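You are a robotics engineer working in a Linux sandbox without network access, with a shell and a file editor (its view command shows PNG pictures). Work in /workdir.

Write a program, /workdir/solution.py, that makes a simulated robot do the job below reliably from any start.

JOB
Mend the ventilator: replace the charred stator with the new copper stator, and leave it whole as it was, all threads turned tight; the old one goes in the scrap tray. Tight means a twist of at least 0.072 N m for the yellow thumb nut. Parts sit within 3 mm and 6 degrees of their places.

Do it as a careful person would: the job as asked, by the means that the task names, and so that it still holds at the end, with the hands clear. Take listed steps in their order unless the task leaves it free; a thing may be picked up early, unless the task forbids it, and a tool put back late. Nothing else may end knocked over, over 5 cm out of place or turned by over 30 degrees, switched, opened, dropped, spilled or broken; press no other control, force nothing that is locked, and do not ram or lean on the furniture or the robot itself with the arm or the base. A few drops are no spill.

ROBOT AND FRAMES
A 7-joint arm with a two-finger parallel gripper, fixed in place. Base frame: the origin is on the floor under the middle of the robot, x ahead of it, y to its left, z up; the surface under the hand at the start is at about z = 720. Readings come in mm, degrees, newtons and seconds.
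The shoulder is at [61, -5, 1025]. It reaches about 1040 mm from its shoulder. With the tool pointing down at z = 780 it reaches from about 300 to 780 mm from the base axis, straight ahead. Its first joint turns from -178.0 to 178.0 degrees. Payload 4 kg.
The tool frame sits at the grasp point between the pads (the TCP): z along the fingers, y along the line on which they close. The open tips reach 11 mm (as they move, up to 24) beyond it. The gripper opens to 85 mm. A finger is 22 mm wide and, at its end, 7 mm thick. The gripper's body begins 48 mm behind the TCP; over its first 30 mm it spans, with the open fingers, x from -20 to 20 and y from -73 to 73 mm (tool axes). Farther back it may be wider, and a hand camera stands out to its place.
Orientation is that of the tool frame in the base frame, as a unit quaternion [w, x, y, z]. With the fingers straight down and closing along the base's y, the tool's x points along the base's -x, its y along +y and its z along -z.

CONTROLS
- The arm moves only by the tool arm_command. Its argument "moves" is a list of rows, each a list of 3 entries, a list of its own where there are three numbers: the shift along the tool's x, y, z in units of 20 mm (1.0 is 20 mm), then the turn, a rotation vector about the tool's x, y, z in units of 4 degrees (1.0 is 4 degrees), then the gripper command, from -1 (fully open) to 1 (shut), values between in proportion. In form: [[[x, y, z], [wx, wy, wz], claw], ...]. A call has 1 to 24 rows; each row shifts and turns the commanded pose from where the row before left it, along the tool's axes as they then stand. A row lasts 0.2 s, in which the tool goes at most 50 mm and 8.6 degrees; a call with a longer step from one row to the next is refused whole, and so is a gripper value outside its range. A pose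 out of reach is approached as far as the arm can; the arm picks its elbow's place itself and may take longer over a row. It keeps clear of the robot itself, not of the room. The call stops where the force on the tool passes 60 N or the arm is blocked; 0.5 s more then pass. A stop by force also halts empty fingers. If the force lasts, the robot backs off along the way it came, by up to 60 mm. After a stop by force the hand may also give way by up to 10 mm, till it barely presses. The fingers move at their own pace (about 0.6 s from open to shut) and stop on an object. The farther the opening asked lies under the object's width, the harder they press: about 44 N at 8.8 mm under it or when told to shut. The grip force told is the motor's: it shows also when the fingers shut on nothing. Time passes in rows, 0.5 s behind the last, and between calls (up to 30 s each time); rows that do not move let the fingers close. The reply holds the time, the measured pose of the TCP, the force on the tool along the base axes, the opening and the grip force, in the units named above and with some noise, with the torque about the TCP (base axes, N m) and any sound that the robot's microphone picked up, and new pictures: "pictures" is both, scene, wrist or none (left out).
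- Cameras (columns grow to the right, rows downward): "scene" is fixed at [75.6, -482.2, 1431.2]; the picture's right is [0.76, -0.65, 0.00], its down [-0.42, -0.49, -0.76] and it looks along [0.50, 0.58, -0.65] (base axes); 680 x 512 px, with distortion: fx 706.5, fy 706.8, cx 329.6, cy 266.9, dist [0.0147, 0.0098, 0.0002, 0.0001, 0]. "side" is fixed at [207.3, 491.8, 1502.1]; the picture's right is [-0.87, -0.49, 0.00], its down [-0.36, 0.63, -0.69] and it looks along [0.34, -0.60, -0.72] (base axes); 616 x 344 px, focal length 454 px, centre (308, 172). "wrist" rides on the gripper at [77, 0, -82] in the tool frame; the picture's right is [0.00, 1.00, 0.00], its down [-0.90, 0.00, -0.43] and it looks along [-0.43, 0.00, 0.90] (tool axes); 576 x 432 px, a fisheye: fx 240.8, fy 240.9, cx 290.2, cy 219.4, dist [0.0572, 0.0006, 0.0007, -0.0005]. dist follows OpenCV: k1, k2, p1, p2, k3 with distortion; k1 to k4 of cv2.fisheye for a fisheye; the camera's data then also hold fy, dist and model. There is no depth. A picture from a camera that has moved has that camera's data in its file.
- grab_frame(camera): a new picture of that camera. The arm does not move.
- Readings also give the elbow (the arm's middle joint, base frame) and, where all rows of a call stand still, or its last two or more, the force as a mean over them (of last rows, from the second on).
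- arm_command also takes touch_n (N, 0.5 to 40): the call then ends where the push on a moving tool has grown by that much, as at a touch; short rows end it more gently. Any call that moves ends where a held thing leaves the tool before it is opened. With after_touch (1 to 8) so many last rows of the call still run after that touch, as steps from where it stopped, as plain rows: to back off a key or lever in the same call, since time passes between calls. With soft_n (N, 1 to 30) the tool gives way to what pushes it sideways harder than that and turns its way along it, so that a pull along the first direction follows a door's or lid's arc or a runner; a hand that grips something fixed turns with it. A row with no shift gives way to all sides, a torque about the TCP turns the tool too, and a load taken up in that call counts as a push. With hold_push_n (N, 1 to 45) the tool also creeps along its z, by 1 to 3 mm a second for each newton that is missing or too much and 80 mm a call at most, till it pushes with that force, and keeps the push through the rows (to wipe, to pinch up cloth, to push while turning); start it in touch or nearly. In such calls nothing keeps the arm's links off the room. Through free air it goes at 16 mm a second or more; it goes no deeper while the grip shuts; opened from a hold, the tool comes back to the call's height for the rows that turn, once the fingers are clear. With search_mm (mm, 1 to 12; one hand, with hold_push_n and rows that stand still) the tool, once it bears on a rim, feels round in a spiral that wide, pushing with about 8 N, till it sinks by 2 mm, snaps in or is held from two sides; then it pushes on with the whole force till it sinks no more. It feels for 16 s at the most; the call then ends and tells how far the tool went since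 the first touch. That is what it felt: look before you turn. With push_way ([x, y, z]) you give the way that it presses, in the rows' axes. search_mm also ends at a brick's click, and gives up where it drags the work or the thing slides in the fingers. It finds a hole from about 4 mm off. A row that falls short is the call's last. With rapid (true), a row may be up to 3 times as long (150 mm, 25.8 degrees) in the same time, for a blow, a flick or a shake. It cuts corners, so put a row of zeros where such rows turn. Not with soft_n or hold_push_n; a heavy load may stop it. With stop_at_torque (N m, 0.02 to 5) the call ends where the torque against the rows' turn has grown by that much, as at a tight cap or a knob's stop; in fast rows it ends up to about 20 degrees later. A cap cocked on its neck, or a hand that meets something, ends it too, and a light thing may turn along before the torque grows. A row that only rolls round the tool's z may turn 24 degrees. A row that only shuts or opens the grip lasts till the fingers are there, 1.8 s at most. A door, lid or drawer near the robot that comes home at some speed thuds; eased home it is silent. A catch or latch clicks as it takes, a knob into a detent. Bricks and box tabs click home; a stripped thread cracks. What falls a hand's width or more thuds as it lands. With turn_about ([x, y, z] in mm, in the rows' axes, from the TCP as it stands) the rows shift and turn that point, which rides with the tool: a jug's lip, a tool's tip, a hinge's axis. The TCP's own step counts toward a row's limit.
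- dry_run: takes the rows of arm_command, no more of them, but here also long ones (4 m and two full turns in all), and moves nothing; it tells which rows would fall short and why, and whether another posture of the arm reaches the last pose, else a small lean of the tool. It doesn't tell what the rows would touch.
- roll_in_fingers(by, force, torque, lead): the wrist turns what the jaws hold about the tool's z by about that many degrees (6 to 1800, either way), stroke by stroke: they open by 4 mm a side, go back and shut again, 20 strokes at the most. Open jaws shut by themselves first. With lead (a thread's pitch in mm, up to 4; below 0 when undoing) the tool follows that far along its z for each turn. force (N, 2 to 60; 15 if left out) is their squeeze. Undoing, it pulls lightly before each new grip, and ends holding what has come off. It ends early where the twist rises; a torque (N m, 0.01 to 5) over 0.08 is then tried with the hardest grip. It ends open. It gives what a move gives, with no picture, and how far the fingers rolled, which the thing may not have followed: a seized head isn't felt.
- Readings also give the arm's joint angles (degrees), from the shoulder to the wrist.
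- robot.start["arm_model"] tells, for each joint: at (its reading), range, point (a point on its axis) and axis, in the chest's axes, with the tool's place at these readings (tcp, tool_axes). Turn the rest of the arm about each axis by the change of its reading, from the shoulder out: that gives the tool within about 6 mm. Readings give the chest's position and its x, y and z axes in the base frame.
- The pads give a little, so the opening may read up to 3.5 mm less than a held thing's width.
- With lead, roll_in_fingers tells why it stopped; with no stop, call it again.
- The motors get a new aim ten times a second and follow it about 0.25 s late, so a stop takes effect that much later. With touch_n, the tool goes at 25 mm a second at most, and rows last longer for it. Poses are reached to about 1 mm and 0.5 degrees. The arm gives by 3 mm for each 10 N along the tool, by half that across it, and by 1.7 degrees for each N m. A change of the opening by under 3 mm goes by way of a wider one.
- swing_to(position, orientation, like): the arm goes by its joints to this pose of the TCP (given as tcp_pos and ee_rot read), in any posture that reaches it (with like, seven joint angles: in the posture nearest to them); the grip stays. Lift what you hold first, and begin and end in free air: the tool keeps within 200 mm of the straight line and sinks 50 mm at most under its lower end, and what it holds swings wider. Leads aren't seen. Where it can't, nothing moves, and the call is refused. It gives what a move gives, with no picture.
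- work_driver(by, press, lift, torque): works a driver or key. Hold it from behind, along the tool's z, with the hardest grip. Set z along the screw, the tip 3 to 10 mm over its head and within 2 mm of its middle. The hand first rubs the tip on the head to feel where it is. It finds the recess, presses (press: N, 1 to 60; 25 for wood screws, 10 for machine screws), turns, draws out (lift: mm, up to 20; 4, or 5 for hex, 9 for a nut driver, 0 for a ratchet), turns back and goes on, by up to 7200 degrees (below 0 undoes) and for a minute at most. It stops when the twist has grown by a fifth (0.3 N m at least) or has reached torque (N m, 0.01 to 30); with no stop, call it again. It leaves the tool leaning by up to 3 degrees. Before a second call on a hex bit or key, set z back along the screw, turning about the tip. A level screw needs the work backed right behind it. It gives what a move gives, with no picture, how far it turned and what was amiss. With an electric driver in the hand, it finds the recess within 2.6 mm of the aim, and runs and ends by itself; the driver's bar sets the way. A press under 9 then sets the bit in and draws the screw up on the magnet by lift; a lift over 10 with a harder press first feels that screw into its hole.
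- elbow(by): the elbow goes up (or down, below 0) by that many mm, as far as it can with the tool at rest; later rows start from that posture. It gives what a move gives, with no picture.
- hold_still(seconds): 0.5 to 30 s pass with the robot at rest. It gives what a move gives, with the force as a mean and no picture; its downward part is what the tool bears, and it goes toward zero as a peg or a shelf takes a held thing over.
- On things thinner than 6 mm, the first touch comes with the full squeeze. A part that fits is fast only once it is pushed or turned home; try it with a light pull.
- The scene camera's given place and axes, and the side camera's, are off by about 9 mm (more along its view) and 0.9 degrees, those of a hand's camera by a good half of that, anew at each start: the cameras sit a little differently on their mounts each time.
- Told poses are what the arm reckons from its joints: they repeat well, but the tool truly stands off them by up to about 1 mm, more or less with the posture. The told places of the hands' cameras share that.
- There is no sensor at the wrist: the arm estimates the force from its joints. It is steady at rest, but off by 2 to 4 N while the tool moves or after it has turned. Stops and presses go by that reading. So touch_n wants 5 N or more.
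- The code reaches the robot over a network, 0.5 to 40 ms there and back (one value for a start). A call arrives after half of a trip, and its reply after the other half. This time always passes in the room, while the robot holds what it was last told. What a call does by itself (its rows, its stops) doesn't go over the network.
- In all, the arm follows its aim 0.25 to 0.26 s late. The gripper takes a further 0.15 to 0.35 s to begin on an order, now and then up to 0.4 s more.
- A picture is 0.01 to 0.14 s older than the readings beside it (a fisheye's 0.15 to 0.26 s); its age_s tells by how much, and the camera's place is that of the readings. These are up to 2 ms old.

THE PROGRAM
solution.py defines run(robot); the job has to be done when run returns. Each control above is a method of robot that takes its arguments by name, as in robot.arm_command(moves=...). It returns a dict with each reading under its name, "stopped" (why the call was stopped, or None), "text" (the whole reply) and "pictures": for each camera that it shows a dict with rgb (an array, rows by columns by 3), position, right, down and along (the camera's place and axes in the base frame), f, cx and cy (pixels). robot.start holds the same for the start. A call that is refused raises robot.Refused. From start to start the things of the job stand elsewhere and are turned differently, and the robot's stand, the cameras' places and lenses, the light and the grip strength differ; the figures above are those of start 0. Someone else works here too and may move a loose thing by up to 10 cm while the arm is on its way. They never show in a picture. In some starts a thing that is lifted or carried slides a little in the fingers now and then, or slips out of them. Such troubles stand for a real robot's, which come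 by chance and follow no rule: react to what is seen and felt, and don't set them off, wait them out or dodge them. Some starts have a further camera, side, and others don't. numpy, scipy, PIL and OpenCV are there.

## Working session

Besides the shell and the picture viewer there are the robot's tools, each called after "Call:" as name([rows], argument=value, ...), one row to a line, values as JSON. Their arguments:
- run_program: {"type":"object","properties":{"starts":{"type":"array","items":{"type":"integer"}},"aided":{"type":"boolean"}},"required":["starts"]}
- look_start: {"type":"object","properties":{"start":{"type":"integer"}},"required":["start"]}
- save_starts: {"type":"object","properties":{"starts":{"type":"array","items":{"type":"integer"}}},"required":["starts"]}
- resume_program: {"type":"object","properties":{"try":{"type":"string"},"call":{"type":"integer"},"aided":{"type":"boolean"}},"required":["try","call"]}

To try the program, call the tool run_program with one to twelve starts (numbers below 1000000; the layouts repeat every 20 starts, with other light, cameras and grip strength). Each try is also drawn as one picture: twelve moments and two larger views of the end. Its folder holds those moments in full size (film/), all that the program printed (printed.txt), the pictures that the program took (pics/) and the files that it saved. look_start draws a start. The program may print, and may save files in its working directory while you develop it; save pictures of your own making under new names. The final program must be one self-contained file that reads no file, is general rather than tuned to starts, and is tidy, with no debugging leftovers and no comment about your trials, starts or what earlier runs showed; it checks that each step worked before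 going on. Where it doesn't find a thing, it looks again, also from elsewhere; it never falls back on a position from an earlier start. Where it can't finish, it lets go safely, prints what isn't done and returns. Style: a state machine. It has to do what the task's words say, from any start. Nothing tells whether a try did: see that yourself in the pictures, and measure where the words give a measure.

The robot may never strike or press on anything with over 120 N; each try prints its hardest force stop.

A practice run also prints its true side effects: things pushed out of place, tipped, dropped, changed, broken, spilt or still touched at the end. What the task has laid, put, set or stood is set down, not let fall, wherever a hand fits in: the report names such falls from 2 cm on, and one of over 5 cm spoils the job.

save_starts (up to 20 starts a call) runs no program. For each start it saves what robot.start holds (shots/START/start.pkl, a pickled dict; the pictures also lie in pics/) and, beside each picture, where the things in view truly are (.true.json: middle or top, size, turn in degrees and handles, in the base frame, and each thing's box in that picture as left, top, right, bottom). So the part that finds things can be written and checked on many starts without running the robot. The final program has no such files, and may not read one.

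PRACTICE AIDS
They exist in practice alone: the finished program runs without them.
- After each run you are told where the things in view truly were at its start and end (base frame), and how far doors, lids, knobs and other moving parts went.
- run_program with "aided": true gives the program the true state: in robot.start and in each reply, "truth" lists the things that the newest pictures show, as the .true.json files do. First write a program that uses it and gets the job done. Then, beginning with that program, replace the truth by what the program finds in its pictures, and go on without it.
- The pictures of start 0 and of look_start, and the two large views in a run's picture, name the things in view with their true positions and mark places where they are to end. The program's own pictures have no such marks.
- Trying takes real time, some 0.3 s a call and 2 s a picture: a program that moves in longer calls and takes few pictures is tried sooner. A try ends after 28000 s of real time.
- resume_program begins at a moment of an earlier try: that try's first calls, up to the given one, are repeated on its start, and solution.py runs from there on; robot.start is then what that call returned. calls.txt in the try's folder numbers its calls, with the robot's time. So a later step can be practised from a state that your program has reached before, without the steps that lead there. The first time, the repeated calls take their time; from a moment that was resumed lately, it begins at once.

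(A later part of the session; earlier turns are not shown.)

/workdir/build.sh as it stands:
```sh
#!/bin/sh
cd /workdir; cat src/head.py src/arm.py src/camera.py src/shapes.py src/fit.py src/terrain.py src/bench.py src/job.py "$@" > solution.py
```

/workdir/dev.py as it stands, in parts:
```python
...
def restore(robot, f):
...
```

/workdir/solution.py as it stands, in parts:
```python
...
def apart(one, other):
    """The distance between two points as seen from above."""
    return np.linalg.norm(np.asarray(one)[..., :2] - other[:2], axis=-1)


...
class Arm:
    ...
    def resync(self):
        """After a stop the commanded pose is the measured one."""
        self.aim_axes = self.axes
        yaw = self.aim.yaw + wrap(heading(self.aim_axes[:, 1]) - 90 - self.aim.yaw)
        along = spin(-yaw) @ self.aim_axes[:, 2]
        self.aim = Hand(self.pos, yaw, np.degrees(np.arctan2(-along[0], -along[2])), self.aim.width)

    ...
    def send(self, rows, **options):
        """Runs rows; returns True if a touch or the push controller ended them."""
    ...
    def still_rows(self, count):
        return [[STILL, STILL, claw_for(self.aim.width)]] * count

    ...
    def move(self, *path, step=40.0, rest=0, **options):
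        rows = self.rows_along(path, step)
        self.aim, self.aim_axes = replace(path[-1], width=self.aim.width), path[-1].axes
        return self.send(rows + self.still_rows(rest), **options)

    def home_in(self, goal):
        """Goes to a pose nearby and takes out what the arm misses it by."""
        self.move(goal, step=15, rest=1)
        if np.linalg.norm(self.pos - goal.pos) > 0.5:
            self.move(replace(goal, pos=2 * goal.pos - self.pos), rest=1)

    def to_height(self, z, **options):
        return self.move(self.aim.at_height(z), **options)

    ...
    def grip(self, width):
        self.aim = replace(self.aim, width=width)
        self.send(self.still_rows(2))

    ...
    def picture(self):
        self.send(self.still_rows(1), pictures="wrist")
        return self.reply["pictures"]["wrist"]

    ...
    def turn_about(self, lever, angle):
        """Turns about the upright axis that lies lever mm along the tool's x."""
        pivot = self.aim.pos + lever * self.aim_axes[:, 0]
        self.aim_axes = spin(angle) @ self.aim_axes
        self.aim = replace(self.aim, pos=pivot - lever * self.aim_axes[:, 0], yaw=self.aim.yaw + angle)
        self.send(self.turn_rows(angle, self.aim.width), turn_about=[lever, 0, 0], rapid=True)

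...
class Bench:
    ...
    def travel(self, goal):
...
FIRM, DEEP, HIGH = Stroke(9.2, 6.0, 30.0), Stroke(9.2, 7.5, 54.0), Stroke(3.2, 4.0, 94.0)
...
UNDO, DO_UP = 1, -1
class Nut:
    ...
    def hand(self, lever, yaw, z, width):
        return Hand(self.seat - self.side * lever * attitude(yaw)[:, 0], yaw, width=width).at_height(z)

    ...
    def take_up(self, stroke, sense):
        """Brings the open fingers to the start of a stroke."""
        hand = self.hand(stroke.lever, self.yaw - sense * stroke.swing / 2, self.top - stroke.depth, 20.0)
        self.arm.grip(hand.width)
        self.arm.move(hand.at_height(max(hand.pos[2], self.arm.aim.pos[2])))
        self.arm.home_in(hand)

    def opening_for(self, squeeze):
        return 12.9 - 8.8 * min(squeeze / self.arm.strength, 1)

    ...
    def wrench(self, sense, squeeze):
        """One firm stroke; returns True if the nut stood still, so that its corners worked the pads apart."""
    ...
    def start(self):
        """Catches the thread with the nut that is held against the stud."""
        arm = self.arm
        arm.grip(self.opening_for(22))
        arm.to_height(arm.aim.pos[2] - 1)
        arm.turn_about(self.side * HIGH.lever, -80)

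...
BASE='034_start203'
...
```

Call:
resume_program(try="034_start203", call=502, aided=true)

```text
start 203: the program ran to its end; ended at 1085 s after 59 calls; force stops 0; side effects: none; picture: runs/035_start203/film.png
truly, at the start (base frame, mm): copper stator middle [568.0, 369.0, 739.0], turned 47.0 degrees; small rotor middle [500.0, 115.0, 799.0], turned -90.0 degrees; bearing bridge middle [500.0, 115.0, 801.0], turned -90.0 degrees; blue impeller middle [500.0, 104.0, 835.0], turned -90.0 degrees; yellow thumb nut middle [477.0, 138.0, 799.0], turned -90.0 degrees; white nose cap middle [500.0, 115.0, 857.0], turned -90.0 degrees; charred stator middle [500.0, 115.0, 777.0], turned -90.0 degrees; scrap top [640.0, -115.0, 724.0], turned -90.0 degrees
truly, at the end (base frame, mm): copper stator middle [500.0, 115.0, 777.0], turned 90.0 degrees; small rotor middle [500.0, 115.0, 799.0], turned -100.0 degrees; bearing bridge middle [500.0, 115.0, 801.0], turned -90.0 degrees; brown oil collar middle [610.0, 13.0, 724.0], turned -109.0 degrees; blue impeller middle [445.0, -106.0, 731.0], turned -126.0 degrees; yellow thumb nut middle [523.0, 92.0, 799.0], turned -82.0 degrees; yellow thumb nut middle [477.0, 138.0, 799.0], turned 11.0 degrees; white nose cap middle [520.0, 264.0, 730.0], turned -76.0 degrees; charred stator middle [639.0, -115.0, 743.0], turned -136.0 degrees; scrap top [640.0, -115.0, 724.0], turned -90.0 degrees; rotor rest middle [619.0, 243.0, 731.0], turned -90.0 degrees; scrap tray middle [640.0, -115.0, 734.0], turned -90.0 degrees; ventilator leaflet middle [814.0, 115.0, 853.0], turned -90.0 degrees
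nut 1 as left [(799.0, 11.0)]
  torque 0.08 [(799.0, 11.0)] ['fingers rolled: 0.0']
  torque 0.11 [(799.0, 11.0)] ['fingers rolled: 0.0']
  torque 0.14 [(799.0, 11.0)] ['fingers rolled: 0.0']
  torque 0.22 [(799.0, 11.0)] ['fingers rolled: 0.0']
nut 2 as left [(799.0, -82.0)]
  torque 0.08 [(799.0, -82.0)] ['fingers rolled: 0.0']
  torque 0.11 [(799.0, -82.0)] ['fingers rolled: 0.0']
  torque 0.14 [(799.0, -82.0)] ['fingers rolled: 0.0']
  torque 0.22 [(799.0, -82.0)] ['fingers rolled: 0.0']
```

```bash
cd /workdir; cat > t_tight.py <<'E'

def run(robot):
    import glob
    t = robot.start['time_s']
    f = min(glob.glob(f'/workdir/runs/{BASE}/snap*.pk'), key=lambda f: abs(float(f.split('snap')[1][:-3]) - t))
    j = restore(robot, f); a = j.arm
    def true(n):
        a.grip(22.0); a.to_height(n.top + 20); a.move(n.hand(0, n.yaw, n.top + 20, 22.0)); a.picture()
        return [t['yaw'] for t in a.reply['truth'] if 'nut' in t['name'] and apart(np.array(t['centre']), n.seat) < 8]
    def roll(n, tq, by=90):
        a.home_in(n.hand(0, n.yaw, n.top - HIGH.depth + 0.5, 22.0))
        a.reply = robot.roll_in_fingers(by=by, force=15, lead=0.8, torque=tq)
        txt = [l for l in a.reply['text'].split('\n') if not l.startswith(('time_s', 'tcp', 'ee_rot', 'force', 'wrist_t', 'grip_w', 'grasp_f', 'joint', 'elbow', 'chest'))]
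        a.resync(); print('  roll to', tq, true(n), str(txt)[:260])
    for name in NUTS:
        n = j.nuts[name]
        j.bench.travel(n.hand(0, n.yaw, n.top + 30, 22.0)); print(name, 'as left', true(n))
        roll(n, 0.08)
        n.take_up(FIRM, UNDO); r = [bool(n.wrench(UNDO, 30)) for _ in range(3)]; print('  loosened', r, true(n))
        for tq in (0.08, 0.08, 0.12): roll(n, tq, 150)
E
./build.sh dev.py; echo "BASE, NUTS='034_start203', ('nut 1','nut 2')" >> solution.py; cat t_tight.py >> solution.py
```

```text
(no output)
```

Call:
resume_program(try="034_start203", call=502, aided=true)

```text
start 203: the program ran to its end; ended at 1143 s after 117 calls; force stops 0; side effects: none; picture: runs/036_start203/film.png
truly, at the start (base frame, mm): copper stator middle [568.0, 369.0, 739.0], turned 47.0 degrees; small rotor middle [500.0, 115.0, 799.0], turned -90.0 degrees; bearing bridge middle [500.0, 115.0, 801.0], turned -90.0 degrees; blue impeller middle [500.0, 104.0, 835.0], turned -90.0 degrees; yellow thumb nut middle [477.0, 138.0, 799.0], turned -90.0 degrees; white nose cap middle [500.0, 115.0, 857.0], turned -90.0 degrees; charred stator middle [500.0, 115.0, 777.0], turned -90.0 degrees; scrap top [640.0, -115.0, 724.0], turned -90.0 degrees
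truly, at the end (base frame, mm): copper stator middle [500.0, 115.0, 777.0], turned 90.0 degrees; small rotor middle [500.0, 115.0, 799.0], turned -100.0 degrees; bearing bridge middle [500.0, 115.0, 801.0], turned -90.0 degrees; brown oil collar middle [610.0, 13.0, 724.0], turned -109.0 degrees; blue impeller middle [445.0, -106.0, 731.0], turned -126.0 degrees; yellow thumb nut middle [523.0, 92.0, 800.0], turned 5.0 degrees; yellow thumb nut middle [477.0, 138.0, 800.0], turned 96.0 degrees; white nose cap middle [520.0, 264.0, 730.0], turned -76.0 degrees; charred stator middle [639.0, -115.0, 743.0], turned -136.0 degrees; scrap top [640.0, -115.0, 724.0], turned -90.0 degrees; rotor rest middle [619.0, 243.0, 731.0], turned -90.0 degrees; scrap tray middle [640.0, -115.0, 734.0], turned -90.0 degrees; ventilator leaflet middle [814.0, 115.0, 853.0], turned -90.0 degrees
nut 1 as left [11.0]
  roll to 0.08 [11.0] ['mean force: [2.03, -0.18, 2.8]', 'fingers rolled: 0.0', 'strokes: 0', 'stopped: the jaws are shut, and hold nothing']
  loosened [False, False, False] [94.0]
  roll to 0.08 [94.0] ['mean force: [1.02, 1.52, 2.4]', 'fingers rolled: 0.0', 'strokes: 0', 'stopped: the jaws are shut, and hold nothing']
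  roll to 0.08 [95.0] ['mean force: [2.14, 0.76, 3.29]', 'fingers rolled: 0.0', 'strokes: 0', 'stopped: the jaws are shut, and hold nothing']
  roll to 0.12 [96.0] ['mean force: [0.92, 0.15, 2.38]', 'fingers rolled: 0.0', 'strokes: 0', 'stopped: the jaws are shut, and hold nothing']
nut 2 as left [-82.0]
  roll to 0.08 [-81.0] ['mean force: [1.17, 0.75, 1.52]', 'fingers rolled: 0.0', 'strokes: 0', 'stopped: the jaws are shut, and hold nothing']
  loosened [False, False, False] [4.0]
  roll to 0.08 [5.0] ['mean force: [2.87, 1.34, 3.76]', 'fingers rolled: 0.0', 'strokes: 0', 'stopped: the grip shut on nothing']
  roll to 0.08 [5.0] ['mean force: [2.54, -0.13, 2.82]', 'fingers rolled: 0.0', 'strokes: 0', 'stopped: the jaws are shut, and hold nothing']
  roll to 0.12 [5.0] ['mean force: [2.36, 0.31, 3.69]', 'fingers rolled: 0.0', 'strokes: 0', 'stopped: the grip shut on nothing']
```

```bash
cd /workdir; cat > t_tight.py <<'E'

def run(robot):
    import glob
    t = robot.start['time_s']
    f = min(glob.glob(f'/workdir/runs/{BASE}/snap*.pk'), key=lambda f: abs(float(f.split('snap')[1][:-3]) - t))
    j = restore(robot, f); a = j.arm
    def true(n):
        a.picture()
        return [t['yaw'] for t in a.reply['truth'] if 'nut' in t['name'] and apart(np.array(t['centre']), n.seat) < 8]
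    def twist(n):
        r = []
        for _ in range(3):
            a.send(a.still_rows(1)); r.append(a.reply['wrist_torque'][2] + np.cross((a.pos - n.seat) / 1000, a.reply['force'])[2])
        return np.mean(r)
    def stroke(n, squeeze, angle):
        lever = n.side * FIRM.lever
        a.grip(n.opening_for(squeeze)); a.turn_about(lever, -angle); on, gf = twist(n), a.squeeze
        a.grip(20.0); off = twist(n); a.turn_about(lever, angle)
        return f'{true(n)}:{on - off:.3f}({gf:.0f}N)'
    for name in NUTS:
        n = j.nuts[name]
        j.bench.travel(n.hand(0, n.yaw, n.top + 30, 22.0)); print(name, 'as left', true(n))
        n.take_up(FIRM, UNDO); [n.wrench(UNDO, 30) for _ in range(4)]; print('  loosened', true(n))
        n.take_up(FIRM, DO_UP); print('  in', *[stroke(n, 32, 15) for _ in range(12)])
        a.to_height(n.top + 30)
E
./build.sh dev.py; echo "BASE, NUTS='034_start203', ('nut 1','nut 2')" >> solution.py; cat t_tight.py >> solution.py
```

```text
(no output)
```

Call:
resume_program(try="034_start203", call=502, aided=true)

```text
start 203: the program ran to its end; ended at 1315 s after 338 calls; force stops 0; side effects: none; picture: runs/037_start203/film.png
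truly, at the start (base frame, mm): copper stator middle [568.0, 369.0, 739.0], turned 47.0 degrees; small rotor middle [500.0, 115.0, 799.0], turned -90.0 degrees; bearing bridge middle [500.0, 115.0, 801.0], turned -90.0 degrees; blue impeller middle [500.0, 104.0, 835.0], turned -90.0 degrees; yellow thumb nut middle [477.0, 138.0, 799.0], turned -90.0 degrees; white nose cap middle [500.0, 115.0, 857.0], turned -90.0 degrees; charred stator middle [500.0, 115.0, 777.0], turned -90.0 degrees; scrap top [640.0, -115.0, 724.0], turned -90.0 degrees
truly, at the end (base frame, mm): copper stator middle [500.0, 115.0, 777.0], turned 90.0 degrees; small rotor middle [500.0, 115.0, 799.0], turned -100.0 degrees; bearing bridge middle [500.0, 115.0, 801.0], turned -90.0 degrees; brown oil collar middle [610.0, 13.0, 724.0], turned -109.0 degrees; blue impeller middle [445.0, -106.0, 731.0], turned -126.0 degrees; yellow thumb nut middle [523.0, 92.0, 799.0], turned -68.0 degrees; yellow thumb nut middle [477.0, 138.0, 799.0], turned 22.0 degrees; white nose cap middle [520.0, 264.0, 730.0], turned -76.0 degrees; charred stator middle [639.0, -115.0, 743.0], turned -136.0 degrees; scrap top [640.0, -115.0, 724.0], turned -90.0 degrees; rotor rest middle [619.0, 243.0, 731.0], turned -90.0 degrees; scrap tray middle [640.0, -115.0, 734.0], turned -90.0 degrees; ventilator leaflet middle [814.0, 115.0, 853.0], turned -90.0 degrees
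nut 1 as left [11.0]
  loosened [126.0]
  in [111.0]:0.015(30N) [96.0]:-0.022(26N) [81.0]:0.025(29N) [66.0]:-0.043(31N) [52.0]:-0.067(27N) [37.0]:-0.013(30N) [23.0]:0.182(31N) [22.0]:0.058(42N) [22.0]:0.028(42N) [22.0]:0.136(42N) [22.0]:0.228(42N) [22.0]:0.102(41N)
nut 2 as left [-81.0]
  loosened [36.0]
  in [21.0]:-0.022(31N) [7.0]:0.010(26N) [-8.0]:0.058(30N) [-23.0]:-0.052(31N) [-37.0]:0.009(26N) [-52.0]:0.023(29N) [-67.0]:0.201(31N) [-68.0]:-0.015(42N) [-68.0]:-0.043(42N) [-68.0]:0.047(42N) [-68.0]:0.085(42N) [-68.0]:-0.020(42N)
```

```bash
cd /workdir && ls && cat build.sh && ./build.sh && wc -l solution.py && python3 -m py_compile solution.py && echo OK && diff -r src src_034 && echo same
```

```text
build.sh
dat.py
dev.py
e1.py
e10.py
e11.py
e12.py
e13.py
e14.py
e15.py
e16.py
e17.py
e2.py
e3.py
e4.py
e5.py
e6.py
e7.py
e8.py
e9.py
ed.py
hdr.py
index.pkl
lib0.py
m0.npy
mkdrop.sh
mounts.pkl
nutlib.py
ov.py
pics
runs
shots
show.py
solution.py
src
src_026
src_031
src_034
start0
t_bias.py
t_cal.py
t_col.py
t_drop.py
t_false.py
t_hand.py
t_idx.py
t_imp.py
t_map.py
t_nuts.py
t_ov.py
t_q.py
t_see.py
t_tight.py
t_tune.py
t_yaw.py
t_zoom.py
tl.sh
v
vis0.py
x1.py
x2.py
x3.py
x4.py
x5.py
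x6.py
x_crop.py
x_hdr.py
x_off.py
x_ov.py
#!/bin/sh
cd /workdir; cat src/head.py src/arm.py src/camera.py src/shapes.py src/fit.py src/terrain.py src/bench.py src/job.py "$@" > solution.py
1825 solution.py
OK
same
```

```bash
cd /workdir && cat src/head.py src/arm.py src/camera.py
```

```text
"""Mends the ventilator: takes it apart, swaps the charred stator for the copper one and builds it up again.

Everything is located with the hand camera, by fitting each part's shape to the pictures. A state machine
takes the parts through STEPS one by one and looks at the outcome of each. Units are mm, degrees and newtons.
"""
import collections
import contextlib
import copy
import enum
import functools
import heapq
import itertools
from dataclasses import dataclass, replace

import cv2
import numpy as np
from scipy.optimize import least_squares, minimize
from scipy.spatial.transform import Rotation

# ---------------------------------------------------------------- the arm

X, Y, Z = np.eye(3)
STILL = [0.0, 0.0, 0.0]


class Setback(Exception):
    """A step did not work out; the state machine decides what comes next."""


def turned(axis, degrees):
    return Rotation.from_rotvec(axis * degrees, degrees=True).as_matrix()


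def spin(degrees):
    return turned(Z, degrees)


def attitude(yaw, pitch=0.0):
    """Tool axes: fingers down, pitched about the closing line so that the camera rises, then turned by yaw."""
    return spin(yaw) @ turned(Y, 180 + pitch)


def wrap(angle, period=360.0):
    return (angle + period / 2) % period - period / 2


def heading(vector):
    return np.degrees(np.arctan2(vector[1], vector[0]))


def apart(one, other):
    """The distance between two points as seen from above."""
    return np.linalg.norm(np.asarray(one)[..., :2] - other[:2], axis=-1)


def tip_reach(width):
    """How far the finger tips stand beyond the TCP at an opening."""
    return np.sqrt(57.5 ** 2 - (width / 2 - 5.5) ** 2) - 33.0


def claw_for(width):
    return float(np.clip(1 - width / 42.5, -1, 1))


@dataclass
class Hand:
    """A pose and opening of the hand. The yaw is not wrapped, so that the wrist never winds up."""
    pos: np.ndarray
    yaw: float
    pitch: float = 0.0
    width: float = 0.0

    @property
    def axes(self):
        return attitude(self.yaw, self.pitch)

    def at_height(self, z):
        return replace(self, pos=np.r_[self.pos[:2], z])

    def raised(self, rise):
        return replace(self, pos=self.pos + rise * Z)

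    def towards(self, other, share):
        return Hand(*(a + share * (b - a) for a, b in zip(vars(self).values(), vars(other).values())))


class Arm:
    """Turns absolute poses into the robot's relative rows."""

    def __init__(self, robot):
        self.robot, self.reply = robot, robot.start
        model = robot.start["arm_model"]
        shoulder, elbow, wrist = np.array(model["point"])[[1, 3, 5]]
        self.shoulder = robot.start["chest position"] + shoulder * [1, 0, 1]
        self.span = np.linalg.norm(elbow - shoulder) + np.linalg.norm(wrist - elbow) - 6
        self.hand_length = np.linalg.norm(model["tcp"] - wrist)
        self.aim = Hand(self.pos, 180.0, width=self.width)
        self.gripped = 0.0  # the width of what it carries
        self.strength = 40.0  # its hardest squeeze
        self.strained = False  # whether steep or far poses may have left it in a poor posture
        self.resync()

    @property
    def pos(self):
        return np.array(self.reply["tcp_pos"], float)

    @property
    def axes(self):
        return Rotation.from_quat(np.roll(self.reply["ee_rot"], -1)).as_matrix()

    @property
    def width(self):
        return self.reply["grip_width"]

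    @property
    def squeeze(self):
        return self.reply["grasp_force"]

    @property
    def carries(self):
        return 0 < self.gripped < 2 * self.width

    def ceiling(self, hand):
        """The greatest height to which a pose can be raised."""
        wrist = hand.pos - self.hand_length * hand.axes[:, 2]
        room = np.sqrt(max(self.span ** 2 - apart(wrist, self.shoulder) ** 2, 0))
        return hand.pos[2] + self.shoulder[2] + room - wrist[2]

    def bearing(self, place):
        return heading(place - self.shoulder)

    def resync(self):
        """After a stop the commanded pose is the measured one."""
        self.aim_axes = self.axes
        yaw = self.aim.yaw + wrap(heading(self.aim_axes[:, 1]) - 90 - self.aim.yaw)
        along = spin(-yaw) @ self.aim_axes[:, 2]
        self.aim = Hand(self.pos, yaw, np.degrees(np.arctan2(-along[0], -along[2])), self.aim.width)

    def call(self, control, **arguments):
        try:
            return control(**arguments)
        except self.robot.Refused as refusal:
            self.resync()
            raise Setback(f"the arm refused: {refusal}") from refusal

    def send(self, rows, **options):
        """Runs rows; returns True if a touch or the push controller ended them."""
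        for first in range(0, len(rows), 24):
            self.reply = self.call(self.robot.arm_command, moves=rows[first:first + 24], **options)
            why = self.reply["stopped"] or ("out of reach" if "out of reach" in self.reply["text"] else "")
            self.strained |= self.aim.pitch > 30 or "out of reach" in why
            ended = bool(why) or "hold_push_n" in options
            if ended:
                self.resync()
            if "left the tool" in why or (self.gripped and not self.carries):
                self.gripped = 0.0
                raise Setback("it slipped out of the fingers")
            if why and not {"touch_n", "hold_push_n"} & set(options):
                raise Setback("the arm was stopped: " + why[:80])
            if ended:
                return True
        return False

    def still_rows(self, count):
        return [[STILL, STILL, claw_for(self.aim.width)]] * count

    def rows_along(self, path, step, turn_step=7.5):
        """The rows that lead through some poses in straight lines, with the fingers as they are."""
        axes, rows = self.aim_axes, []
        for start, goal in zip((self.aim, *path), path):
            turn = np.hypot(goal.yaw - start.yaw, goal.pitch - start.pitch)
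            count = int(max(1, np.ceil(np.linalg.norm(goal.pos - start.pos) / step), np.ceil(turn / turn_step)))
            for row in range(count):
                ahead = start.towards(goal, (row + 1) / count).axes
                shift = axes.T @ (goal.pos - start.pos) / count
                roll = Rotation.from_matrix(axes.T @ ahead).as_rotvec(degrees=True)
                rows.append([(shift / 20).tolist(), (roll / 4).tolist(), claw_for(self.aim.width)])
                axes = ahead
        return rows

    def can_follow(self, path):
        rows = self.rows_along(path[::-(len(path) // 16 + 1)][::-1], step=1000, turn_step=180)
        return "fall short" not in self.call(self.robot.dry_run, moves=rows)["text"]

    def move(self, *path, step=40.0, rest=0, **options):
        rows = self.rows_along(path, step)
        self.aim, self.aim_axes = replace(path[-1], width=self.aim.width), path[-1].axes
        return self.send(rows + self.still_rows(rest), **options)

    def home_in(self, goal):
        """Goes to a pose nearby and takes out what the arm misses it by."""
        self.move(goal, step=15, rest=1)
        if np.linalg.norm(self.pos - goal.pos) > 0.5:
            self.move(replace(goal, pos=2 * goal.pos - self.pos), rest=1)

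    def to_height(self, z, **options):
        return self.move(self.aim.at_height(z), **options)

    def touch_down(self, z, force=6.0):
        """Sinks towards z; returns True if something was met. The force reading wanders, so a touch must repeat."""
        met_at = np.inf
        while self.to_height(z, step=3, touch_n=force):
            if met_at - self.pos[2] < 1.0:
                return True
            met_at = self.pos[2]
        return False

    def draw_up(self, z):
        """Rises to z. A load that sticks gets a steady pull; returns False if it stays stuck."""
        for _ in range(3):
            if not self.to_height(z, step=5, touch_n=12):
                return True
            stuck_at = self.pos[2]
            for lead in (6, 8, 10, 11, 12, 12, 12, 13, 13, 13):
                self.to_height(stuck_at + lead, rest=4)
                if self.pos[2] > stuck_at + lead - 3:
                    break
            else:
                return False
        return False

    def grip(self, width):
        self.aim = replace(self.aim, width=width)
        self.send(self.still_rows(2))

    def feel_around(self):
        """Bears down lightly and spirals until the held part sinks in."""
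        self.send(self.still_rows(2), hold_push_n=8, search_mm=4, push_way=(self.aim_axes.T @ -Z).tolist())

    def picture(self):
        self.send(self.still_rows(1), pictures="wrist")
        return self.reply["pictures"]["wrist"]

    def swing(self, pos):
        """Takes up the working posture, elbow up, at a place in free air."""
        self.reply = self.call(self.robot.swing_to, position=pos.tolist(), orientation=[0, 0.7071, -0.7071, 0],
                               like=[float(self.bearing(pos)), 20, 0, 85, 0, 75, -90])
        self.aim, self.strained = replace(self.aim, yaw=90.0), False
        self.resync()

    @staticmethod
    def turn_rows(angle, width):
        count = int(np.ceil(abs(angle) / 23.9))
        return [[STILL, [0.0, 0.0, -angle / count / 4], claw_for(width)]] * count

    def turn_about(self, lever, angle):
        """Turns about the upright axis that lies lever mm along the tool's x."""
        pivot = self.aim.pos + lever * self.aim_axes[:, 0]
        self.aim_axes = spin(angle) @ self.aim_axes
        self.aim = replace(self.aim, pos=pivot - lever * self.aim_axes[:, 0], yaw=self.aim.yaw + angle)
        self.send(self.turn_rows(angle, self.aim.width), turn_about=[lever, 0, 0], rapid=True)

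    def strokes(self, lever, angle, count, shut):
        """Grips, turns about that axis, lets go and turns back, count times."""
        stroke = ([[STILL, STILL, claw_for(shut)]] + self.turn_rows(angle, shut)
                  + self.still_rows(1) + self.turn_rows(-angle, self.aim.width))
        per_call = 24 // len(stroke)
        for done in range(0, count, per_call):
            self.send(stroke * min(per_call, count - done), turn_about=[lever, 0, 0], rapid=True)


# ---------------------------------------------------------------- pictures

# Each paint's red and blue cast against the table's, how far these may stray, and its range of brightness (logs).
PAINTS = {
    "white": (0.25, -0.03, 0.10, -1.3, 1.0),
    "steel": (0.22, -0.01, 0.09, -1.1, 0.5),
    "soot": (0.31, -0.04, 0.10, -2.0, -0.7),
    "shadow": (0.15, 0.00, 0.50, -3.0, -1.0),
    "brass": (0.38, -0.35, 0.18, -1.5, 0.5),
    "brown": (0.51, -0.17, 0.15, -1.6, 0.0),
    "copper": (0.62, -0.30, 0.22, -1.3, 0.3),
    "wood": (0.48, -0.37, 0.12, -1.0, 0.4),
    "yellow": (0.42, -0.78, 0.30, -1.6, 0.5),
    "red": (1.10, -0.07, 0.40, -1.3, 0.3),
    "blue": (-0.34, 0.29, 0.26, -1.0, 0.7),
}


def sample(image, pixels):
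    """Bilinear look-up at an array of (column, row) pairs; zero outside the picture."""
    flat = np.float32(pixels).reshape(-1, 2)
    padded = np.pad(flat, ((0, 1000 - len(flat) % 1000), (0, 0))).reshape(-1, 1000, 2)
    found = cv2.remap(image, padded, None, cv2.INTER_LINEAR).reshape(-1, *image.shape[2:])
    return found[:len(flat)].reshape(pixels.shape[:-1] + image.shape[2:])


def smooth(image, sigma):
    return cv2.GaussianBlur(np.float32(image), (0, 0), sigma)


def ground_grid(centre, half, step, z):
    span = np.arange(-half, half + step / 2, step)
    x, y = np.meshgrid(centre[0] + span, centre[1] + span, indexing="ij")
    return np.stack([x, y, np.full_like(x, z)], -1)


class View:
    """A picture of the hand camera: its geometry, and its colours measured against those of the table."""

    def __init__(self, picture, hand, mount):
        self.hand = hand  # TCP, tool axes and opening
        self.told_pos = np.array(picture["position"], float)
        self.told_axes = Rotation.from_matrix(
            np.array([picture["right"], picture["down"], picture["along"]], float).T).as_matrix()
        self.focal = np.array([picture["f"], picture["fy"]])
        self.centre = np.array([picture["cx"], picture["cy"]])
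        self.lens = np.r_[np.array(picture["dist"])[::-1], 1.0]
        self.remount(mount)

        light = np.log(np.float32(picture["rgb"]) + 12)
        colour = np.dstack([light.mean(2), light[..., 0] - light[..., 1], light[..., 2] - light[..., 1]])
        soft = smooth(colour, 1.5)
        teal = (soft[..., 0] > 3.9) & (soft[..., 1] < -0.08) & (soft[..., 1] > -0.7) & (np.abs(soft[..., 2]) < 0.25)
        self.colour = colour - (np.median(soft[teal], axis=0) if teal.any() else np.float32([4.9, -0.3, 0.0]))
        self.soft = smooth(self.colour, 1.0)
        self.table = (np.hypot(self.soft[..., 1], 1.4 * self.soft[..., 2]) < 0.13) & (self.soft[..., 0] > -1.0)
        levels = np.exp(self.colour @ np.float32([[1, 1, 1], [2, -1, -1], [-1, -1, 2]] / np.array([[1], [3], [3]])))
        self.contrast = np.dstack([levels.mean(2), 1.6 * (levels[..., 0] - levels[..., 1]),
                                   1.4 * (levels[..., 2] - levels[..., 1])])
        self.blind = np.zeros(self.table.shape, np.uint8)
        self.edge_maps, self.paint_maps = {}, {}

    def remount(self, mount):
        """Applies the camera's shift (mm) and turn (degrees) on its mount."""
        self.pos = self.told_pos + self.told_axes @ mount[:3]
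        self.axes = self.told_axes @ Rotation.from_rotvec(mount[3:], degrees=True).as_matrix()

    def pixels(self, points):
        local = (np.asarray(points, float) - self.pos) @ self.axes
        radius = np.maximum(np.hypot(local[..., 0], local[..., 1]), 1e-9)
        angle = np.arctan2(radius, local[..., 2])
        scale = angle * np.polyval(self.lens, angle * angle) / radius
        return local[..., :2] * scale[..., None] * self.focal + self.centre

    def rays(self, pixels):
        plane = (np.asarray(pixels, float) - self.centre) / self.focal
        angle = radius = np.maximum(np.hypot(plane[..., 0], plane[..., 1]), 1e-9)
        for _ in range(6):
            angle = radius / np.polyval(self.lens, angle * angle)
        sideways = plane * (np.sin(angle) / radius)[..., None]
        return np.concatenate([sideways, np.cos(angle)[..., None]], -1) @ self.axes.T

    def on_level(self, pixels, z):
        rays = self.rays(pixels)
        return self.pos + rays * ((z - self.pos[2]) / rays[..., 2])[..., None]

    def without(self, clouds):
        """The same view, blind where these clouds of points stand."""
        view = copy.copy(self)
        view.blind = self.blind.copy()
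        for points in clouds:
            outline = cv2.convexHull(np.int32(np.clip(self.pixels(points), -2000, 2000).round()))
            cv2.fillConvexPoly(view.blind, outline, 255)
            cv2.polylines(view.blind, [outline], True, 255, 3)
        return view

    def shows(self, points):
        """True for the points that lie in the picture, not in a blind area and not behind the gripper."""
        pixels = self.pixels(points)
        seen = (np.linalg.norm(pixels - self.centre, axis=-1) < 265) & (pixels[..., 1] > 2) & (pixels[..., 1] < 380)
        seen &= sample(self.blind, pixels) < 128
        tcp, axes, width = self.hand
        eye, tips, half = (self.pos - tcp) @ axes, tip_reach(width), width / 2
        towards = (points - self.pos) @ axes + 1e-9
        for side, (depth, inner, outer, end) in itertools.product(
                (1, -1), ((12, -1.5, 9, tips + 1), (13, 4, 26, tips - 8), (20, -half, 40, -30))):
            low = (np.array([-depth, side * (half + inner), -120]) - eye) / towards
            high = (np.array([depth, side * (half + outer), end]) - eye) / towards
            seen &= np.minimum(low, high).max(-1) > np.minimum(np.maximum(low, high).min(-1), 1)
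        return seen

    def paint(self, name):
        """How much each pixel looks like a paint, from 0 to 1."""
        if name not in self.paint_maps:
            red, blue, stray, dark, bright = PAINTS[name]
            off = ((self.soft[..., 1] - red) ** 2 + (self.soft[..., 2] - blue) ** 2) / stray ** 2
            beyond = np.maximum(between(self.soft[..., 0], dark, bright), 0) / 0.2
            self.paint_maps[name] = np.float32(1 / (1 + off * off + beyond * beyond))
        return self.paint_maps[name]

    def edges(self, sigma):
        """The colour gradients' structure tensor (xx, xy, yy) at one scale."""
        if sigma not in self.edge_maps:
            rows, columns = np.gradient(smooth(self.contrast, sigma), axis=(0, 1))
            tensor = np.dstack([(columns * columns).sum(2), (columns * rows).sum(2), (rows * rows).sum(2)])
            self.edge_maps[sigma] = np.float32(tensor * (1 + sigma * sigma))
        return self.edge_maps[sigma]


def match_speckles(first, second, grid, patch, reach):
    """Pairs of table points at which two flattened pictures show the same speckles."""
    pairs, spacing = [], grid[1, 0, 0] - grid[0, 0, 0]
    places = range(patch + reach, len(grid) - patch - reach, patch)
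    for i, j in itertools.product(places, places):
        window = np.s_[i - patch:i + patch + 1, j - patch:j + patch + 1]
        if min(first[1][window].mean(), second[1][window].mean()) < 0.8:
            continue
        around = np.s_[i - patch - reach:i + patch + reach + 1, j - patch - reach:j + patch + reach + 1]
        fit = cv2.matchTemplate(second[0][around], first[0][window], cv2.TM_CCOEFF_NORMED)
        _, best, _, (b, a) = cv2.minMaxLoc(fit)
        if best > 0.5 and 0 < a < 2 * reach and 0 < b < 2 * reach:
            before, after = fit[[a - 1, a], [b, b - 1]], fit[[a + 1, a], [b, b + 1]]
            shift = np.array([a, b]) - reach + 0.5 * (before - after) / (before + after - 2 * best - 1e-9)
            pairs.append((grid[i, j], grid[i, j] + np.r_[shift * spacing, 0]))
    return np.array(pairs)


def calibrate(views, centre, table):
    """Finds how the hand camera sits on its mount, by making all views agree on the table's speckles."""
    mount = np.zeros(6)
    for spacing, reach, patch in ((1.2, 24, 22), (0.7, 7, 26), (0.7, 4, 26)):
        grid, flat = ground_grid(centre, 260, spacing, table), []
        for view in views:
            view.remount(mount)
            pixels = view.pixels(grid)
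            clean = sample(np.float32(cv2.erode(np.uint8(view.table), np.ones((5, 5)))), pixels) > 0.99
            clean = np.float32(clean & (np.linalg.norm(pixels - view.centre, axis=-1) < 230))
            shade = sample(np.ascontiguousarray(view.colour[..., 0]), pixels)
            wide = smooth(shade * clean, 5 / spacing) / (smooth(clean, 5 / spacing) + 1e-6)
            flat.append(((smooth(shade, 1 / spacing) - wide) * clean, clean))
        links = []
        for i, j in itertools.combinations(range(len(views)), 2):
            pairs = match_speckles(flat[i], flat[j], grid, patch, reach)
            if len(pairs):
                links.append((views[i], views[i].pixels(pairs[:, 0]), views[j], views[j].pixels(pairs[:, 1])))
        if len(links) < 3:
            raise Setback("the table shows too little to calibrate the hand camera")

        def misfit(trial):
            for view in views:
                view.remount(trial)
            return np.concatenate([(one.on_level(here, table) - other.on_level(there, table))[:, :2].ravel()
                                   for one, here, other, there in links])

        mount = least_squares(misfit, mount, loss="soft_l1", f_scale=0.4).x
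    errors = np.abs(misfit(mount))
    if len(errors) < 100 or np.median(errors) > 1.0:
        raise Setback("the hand camera's views do not agree")
    return mount
```

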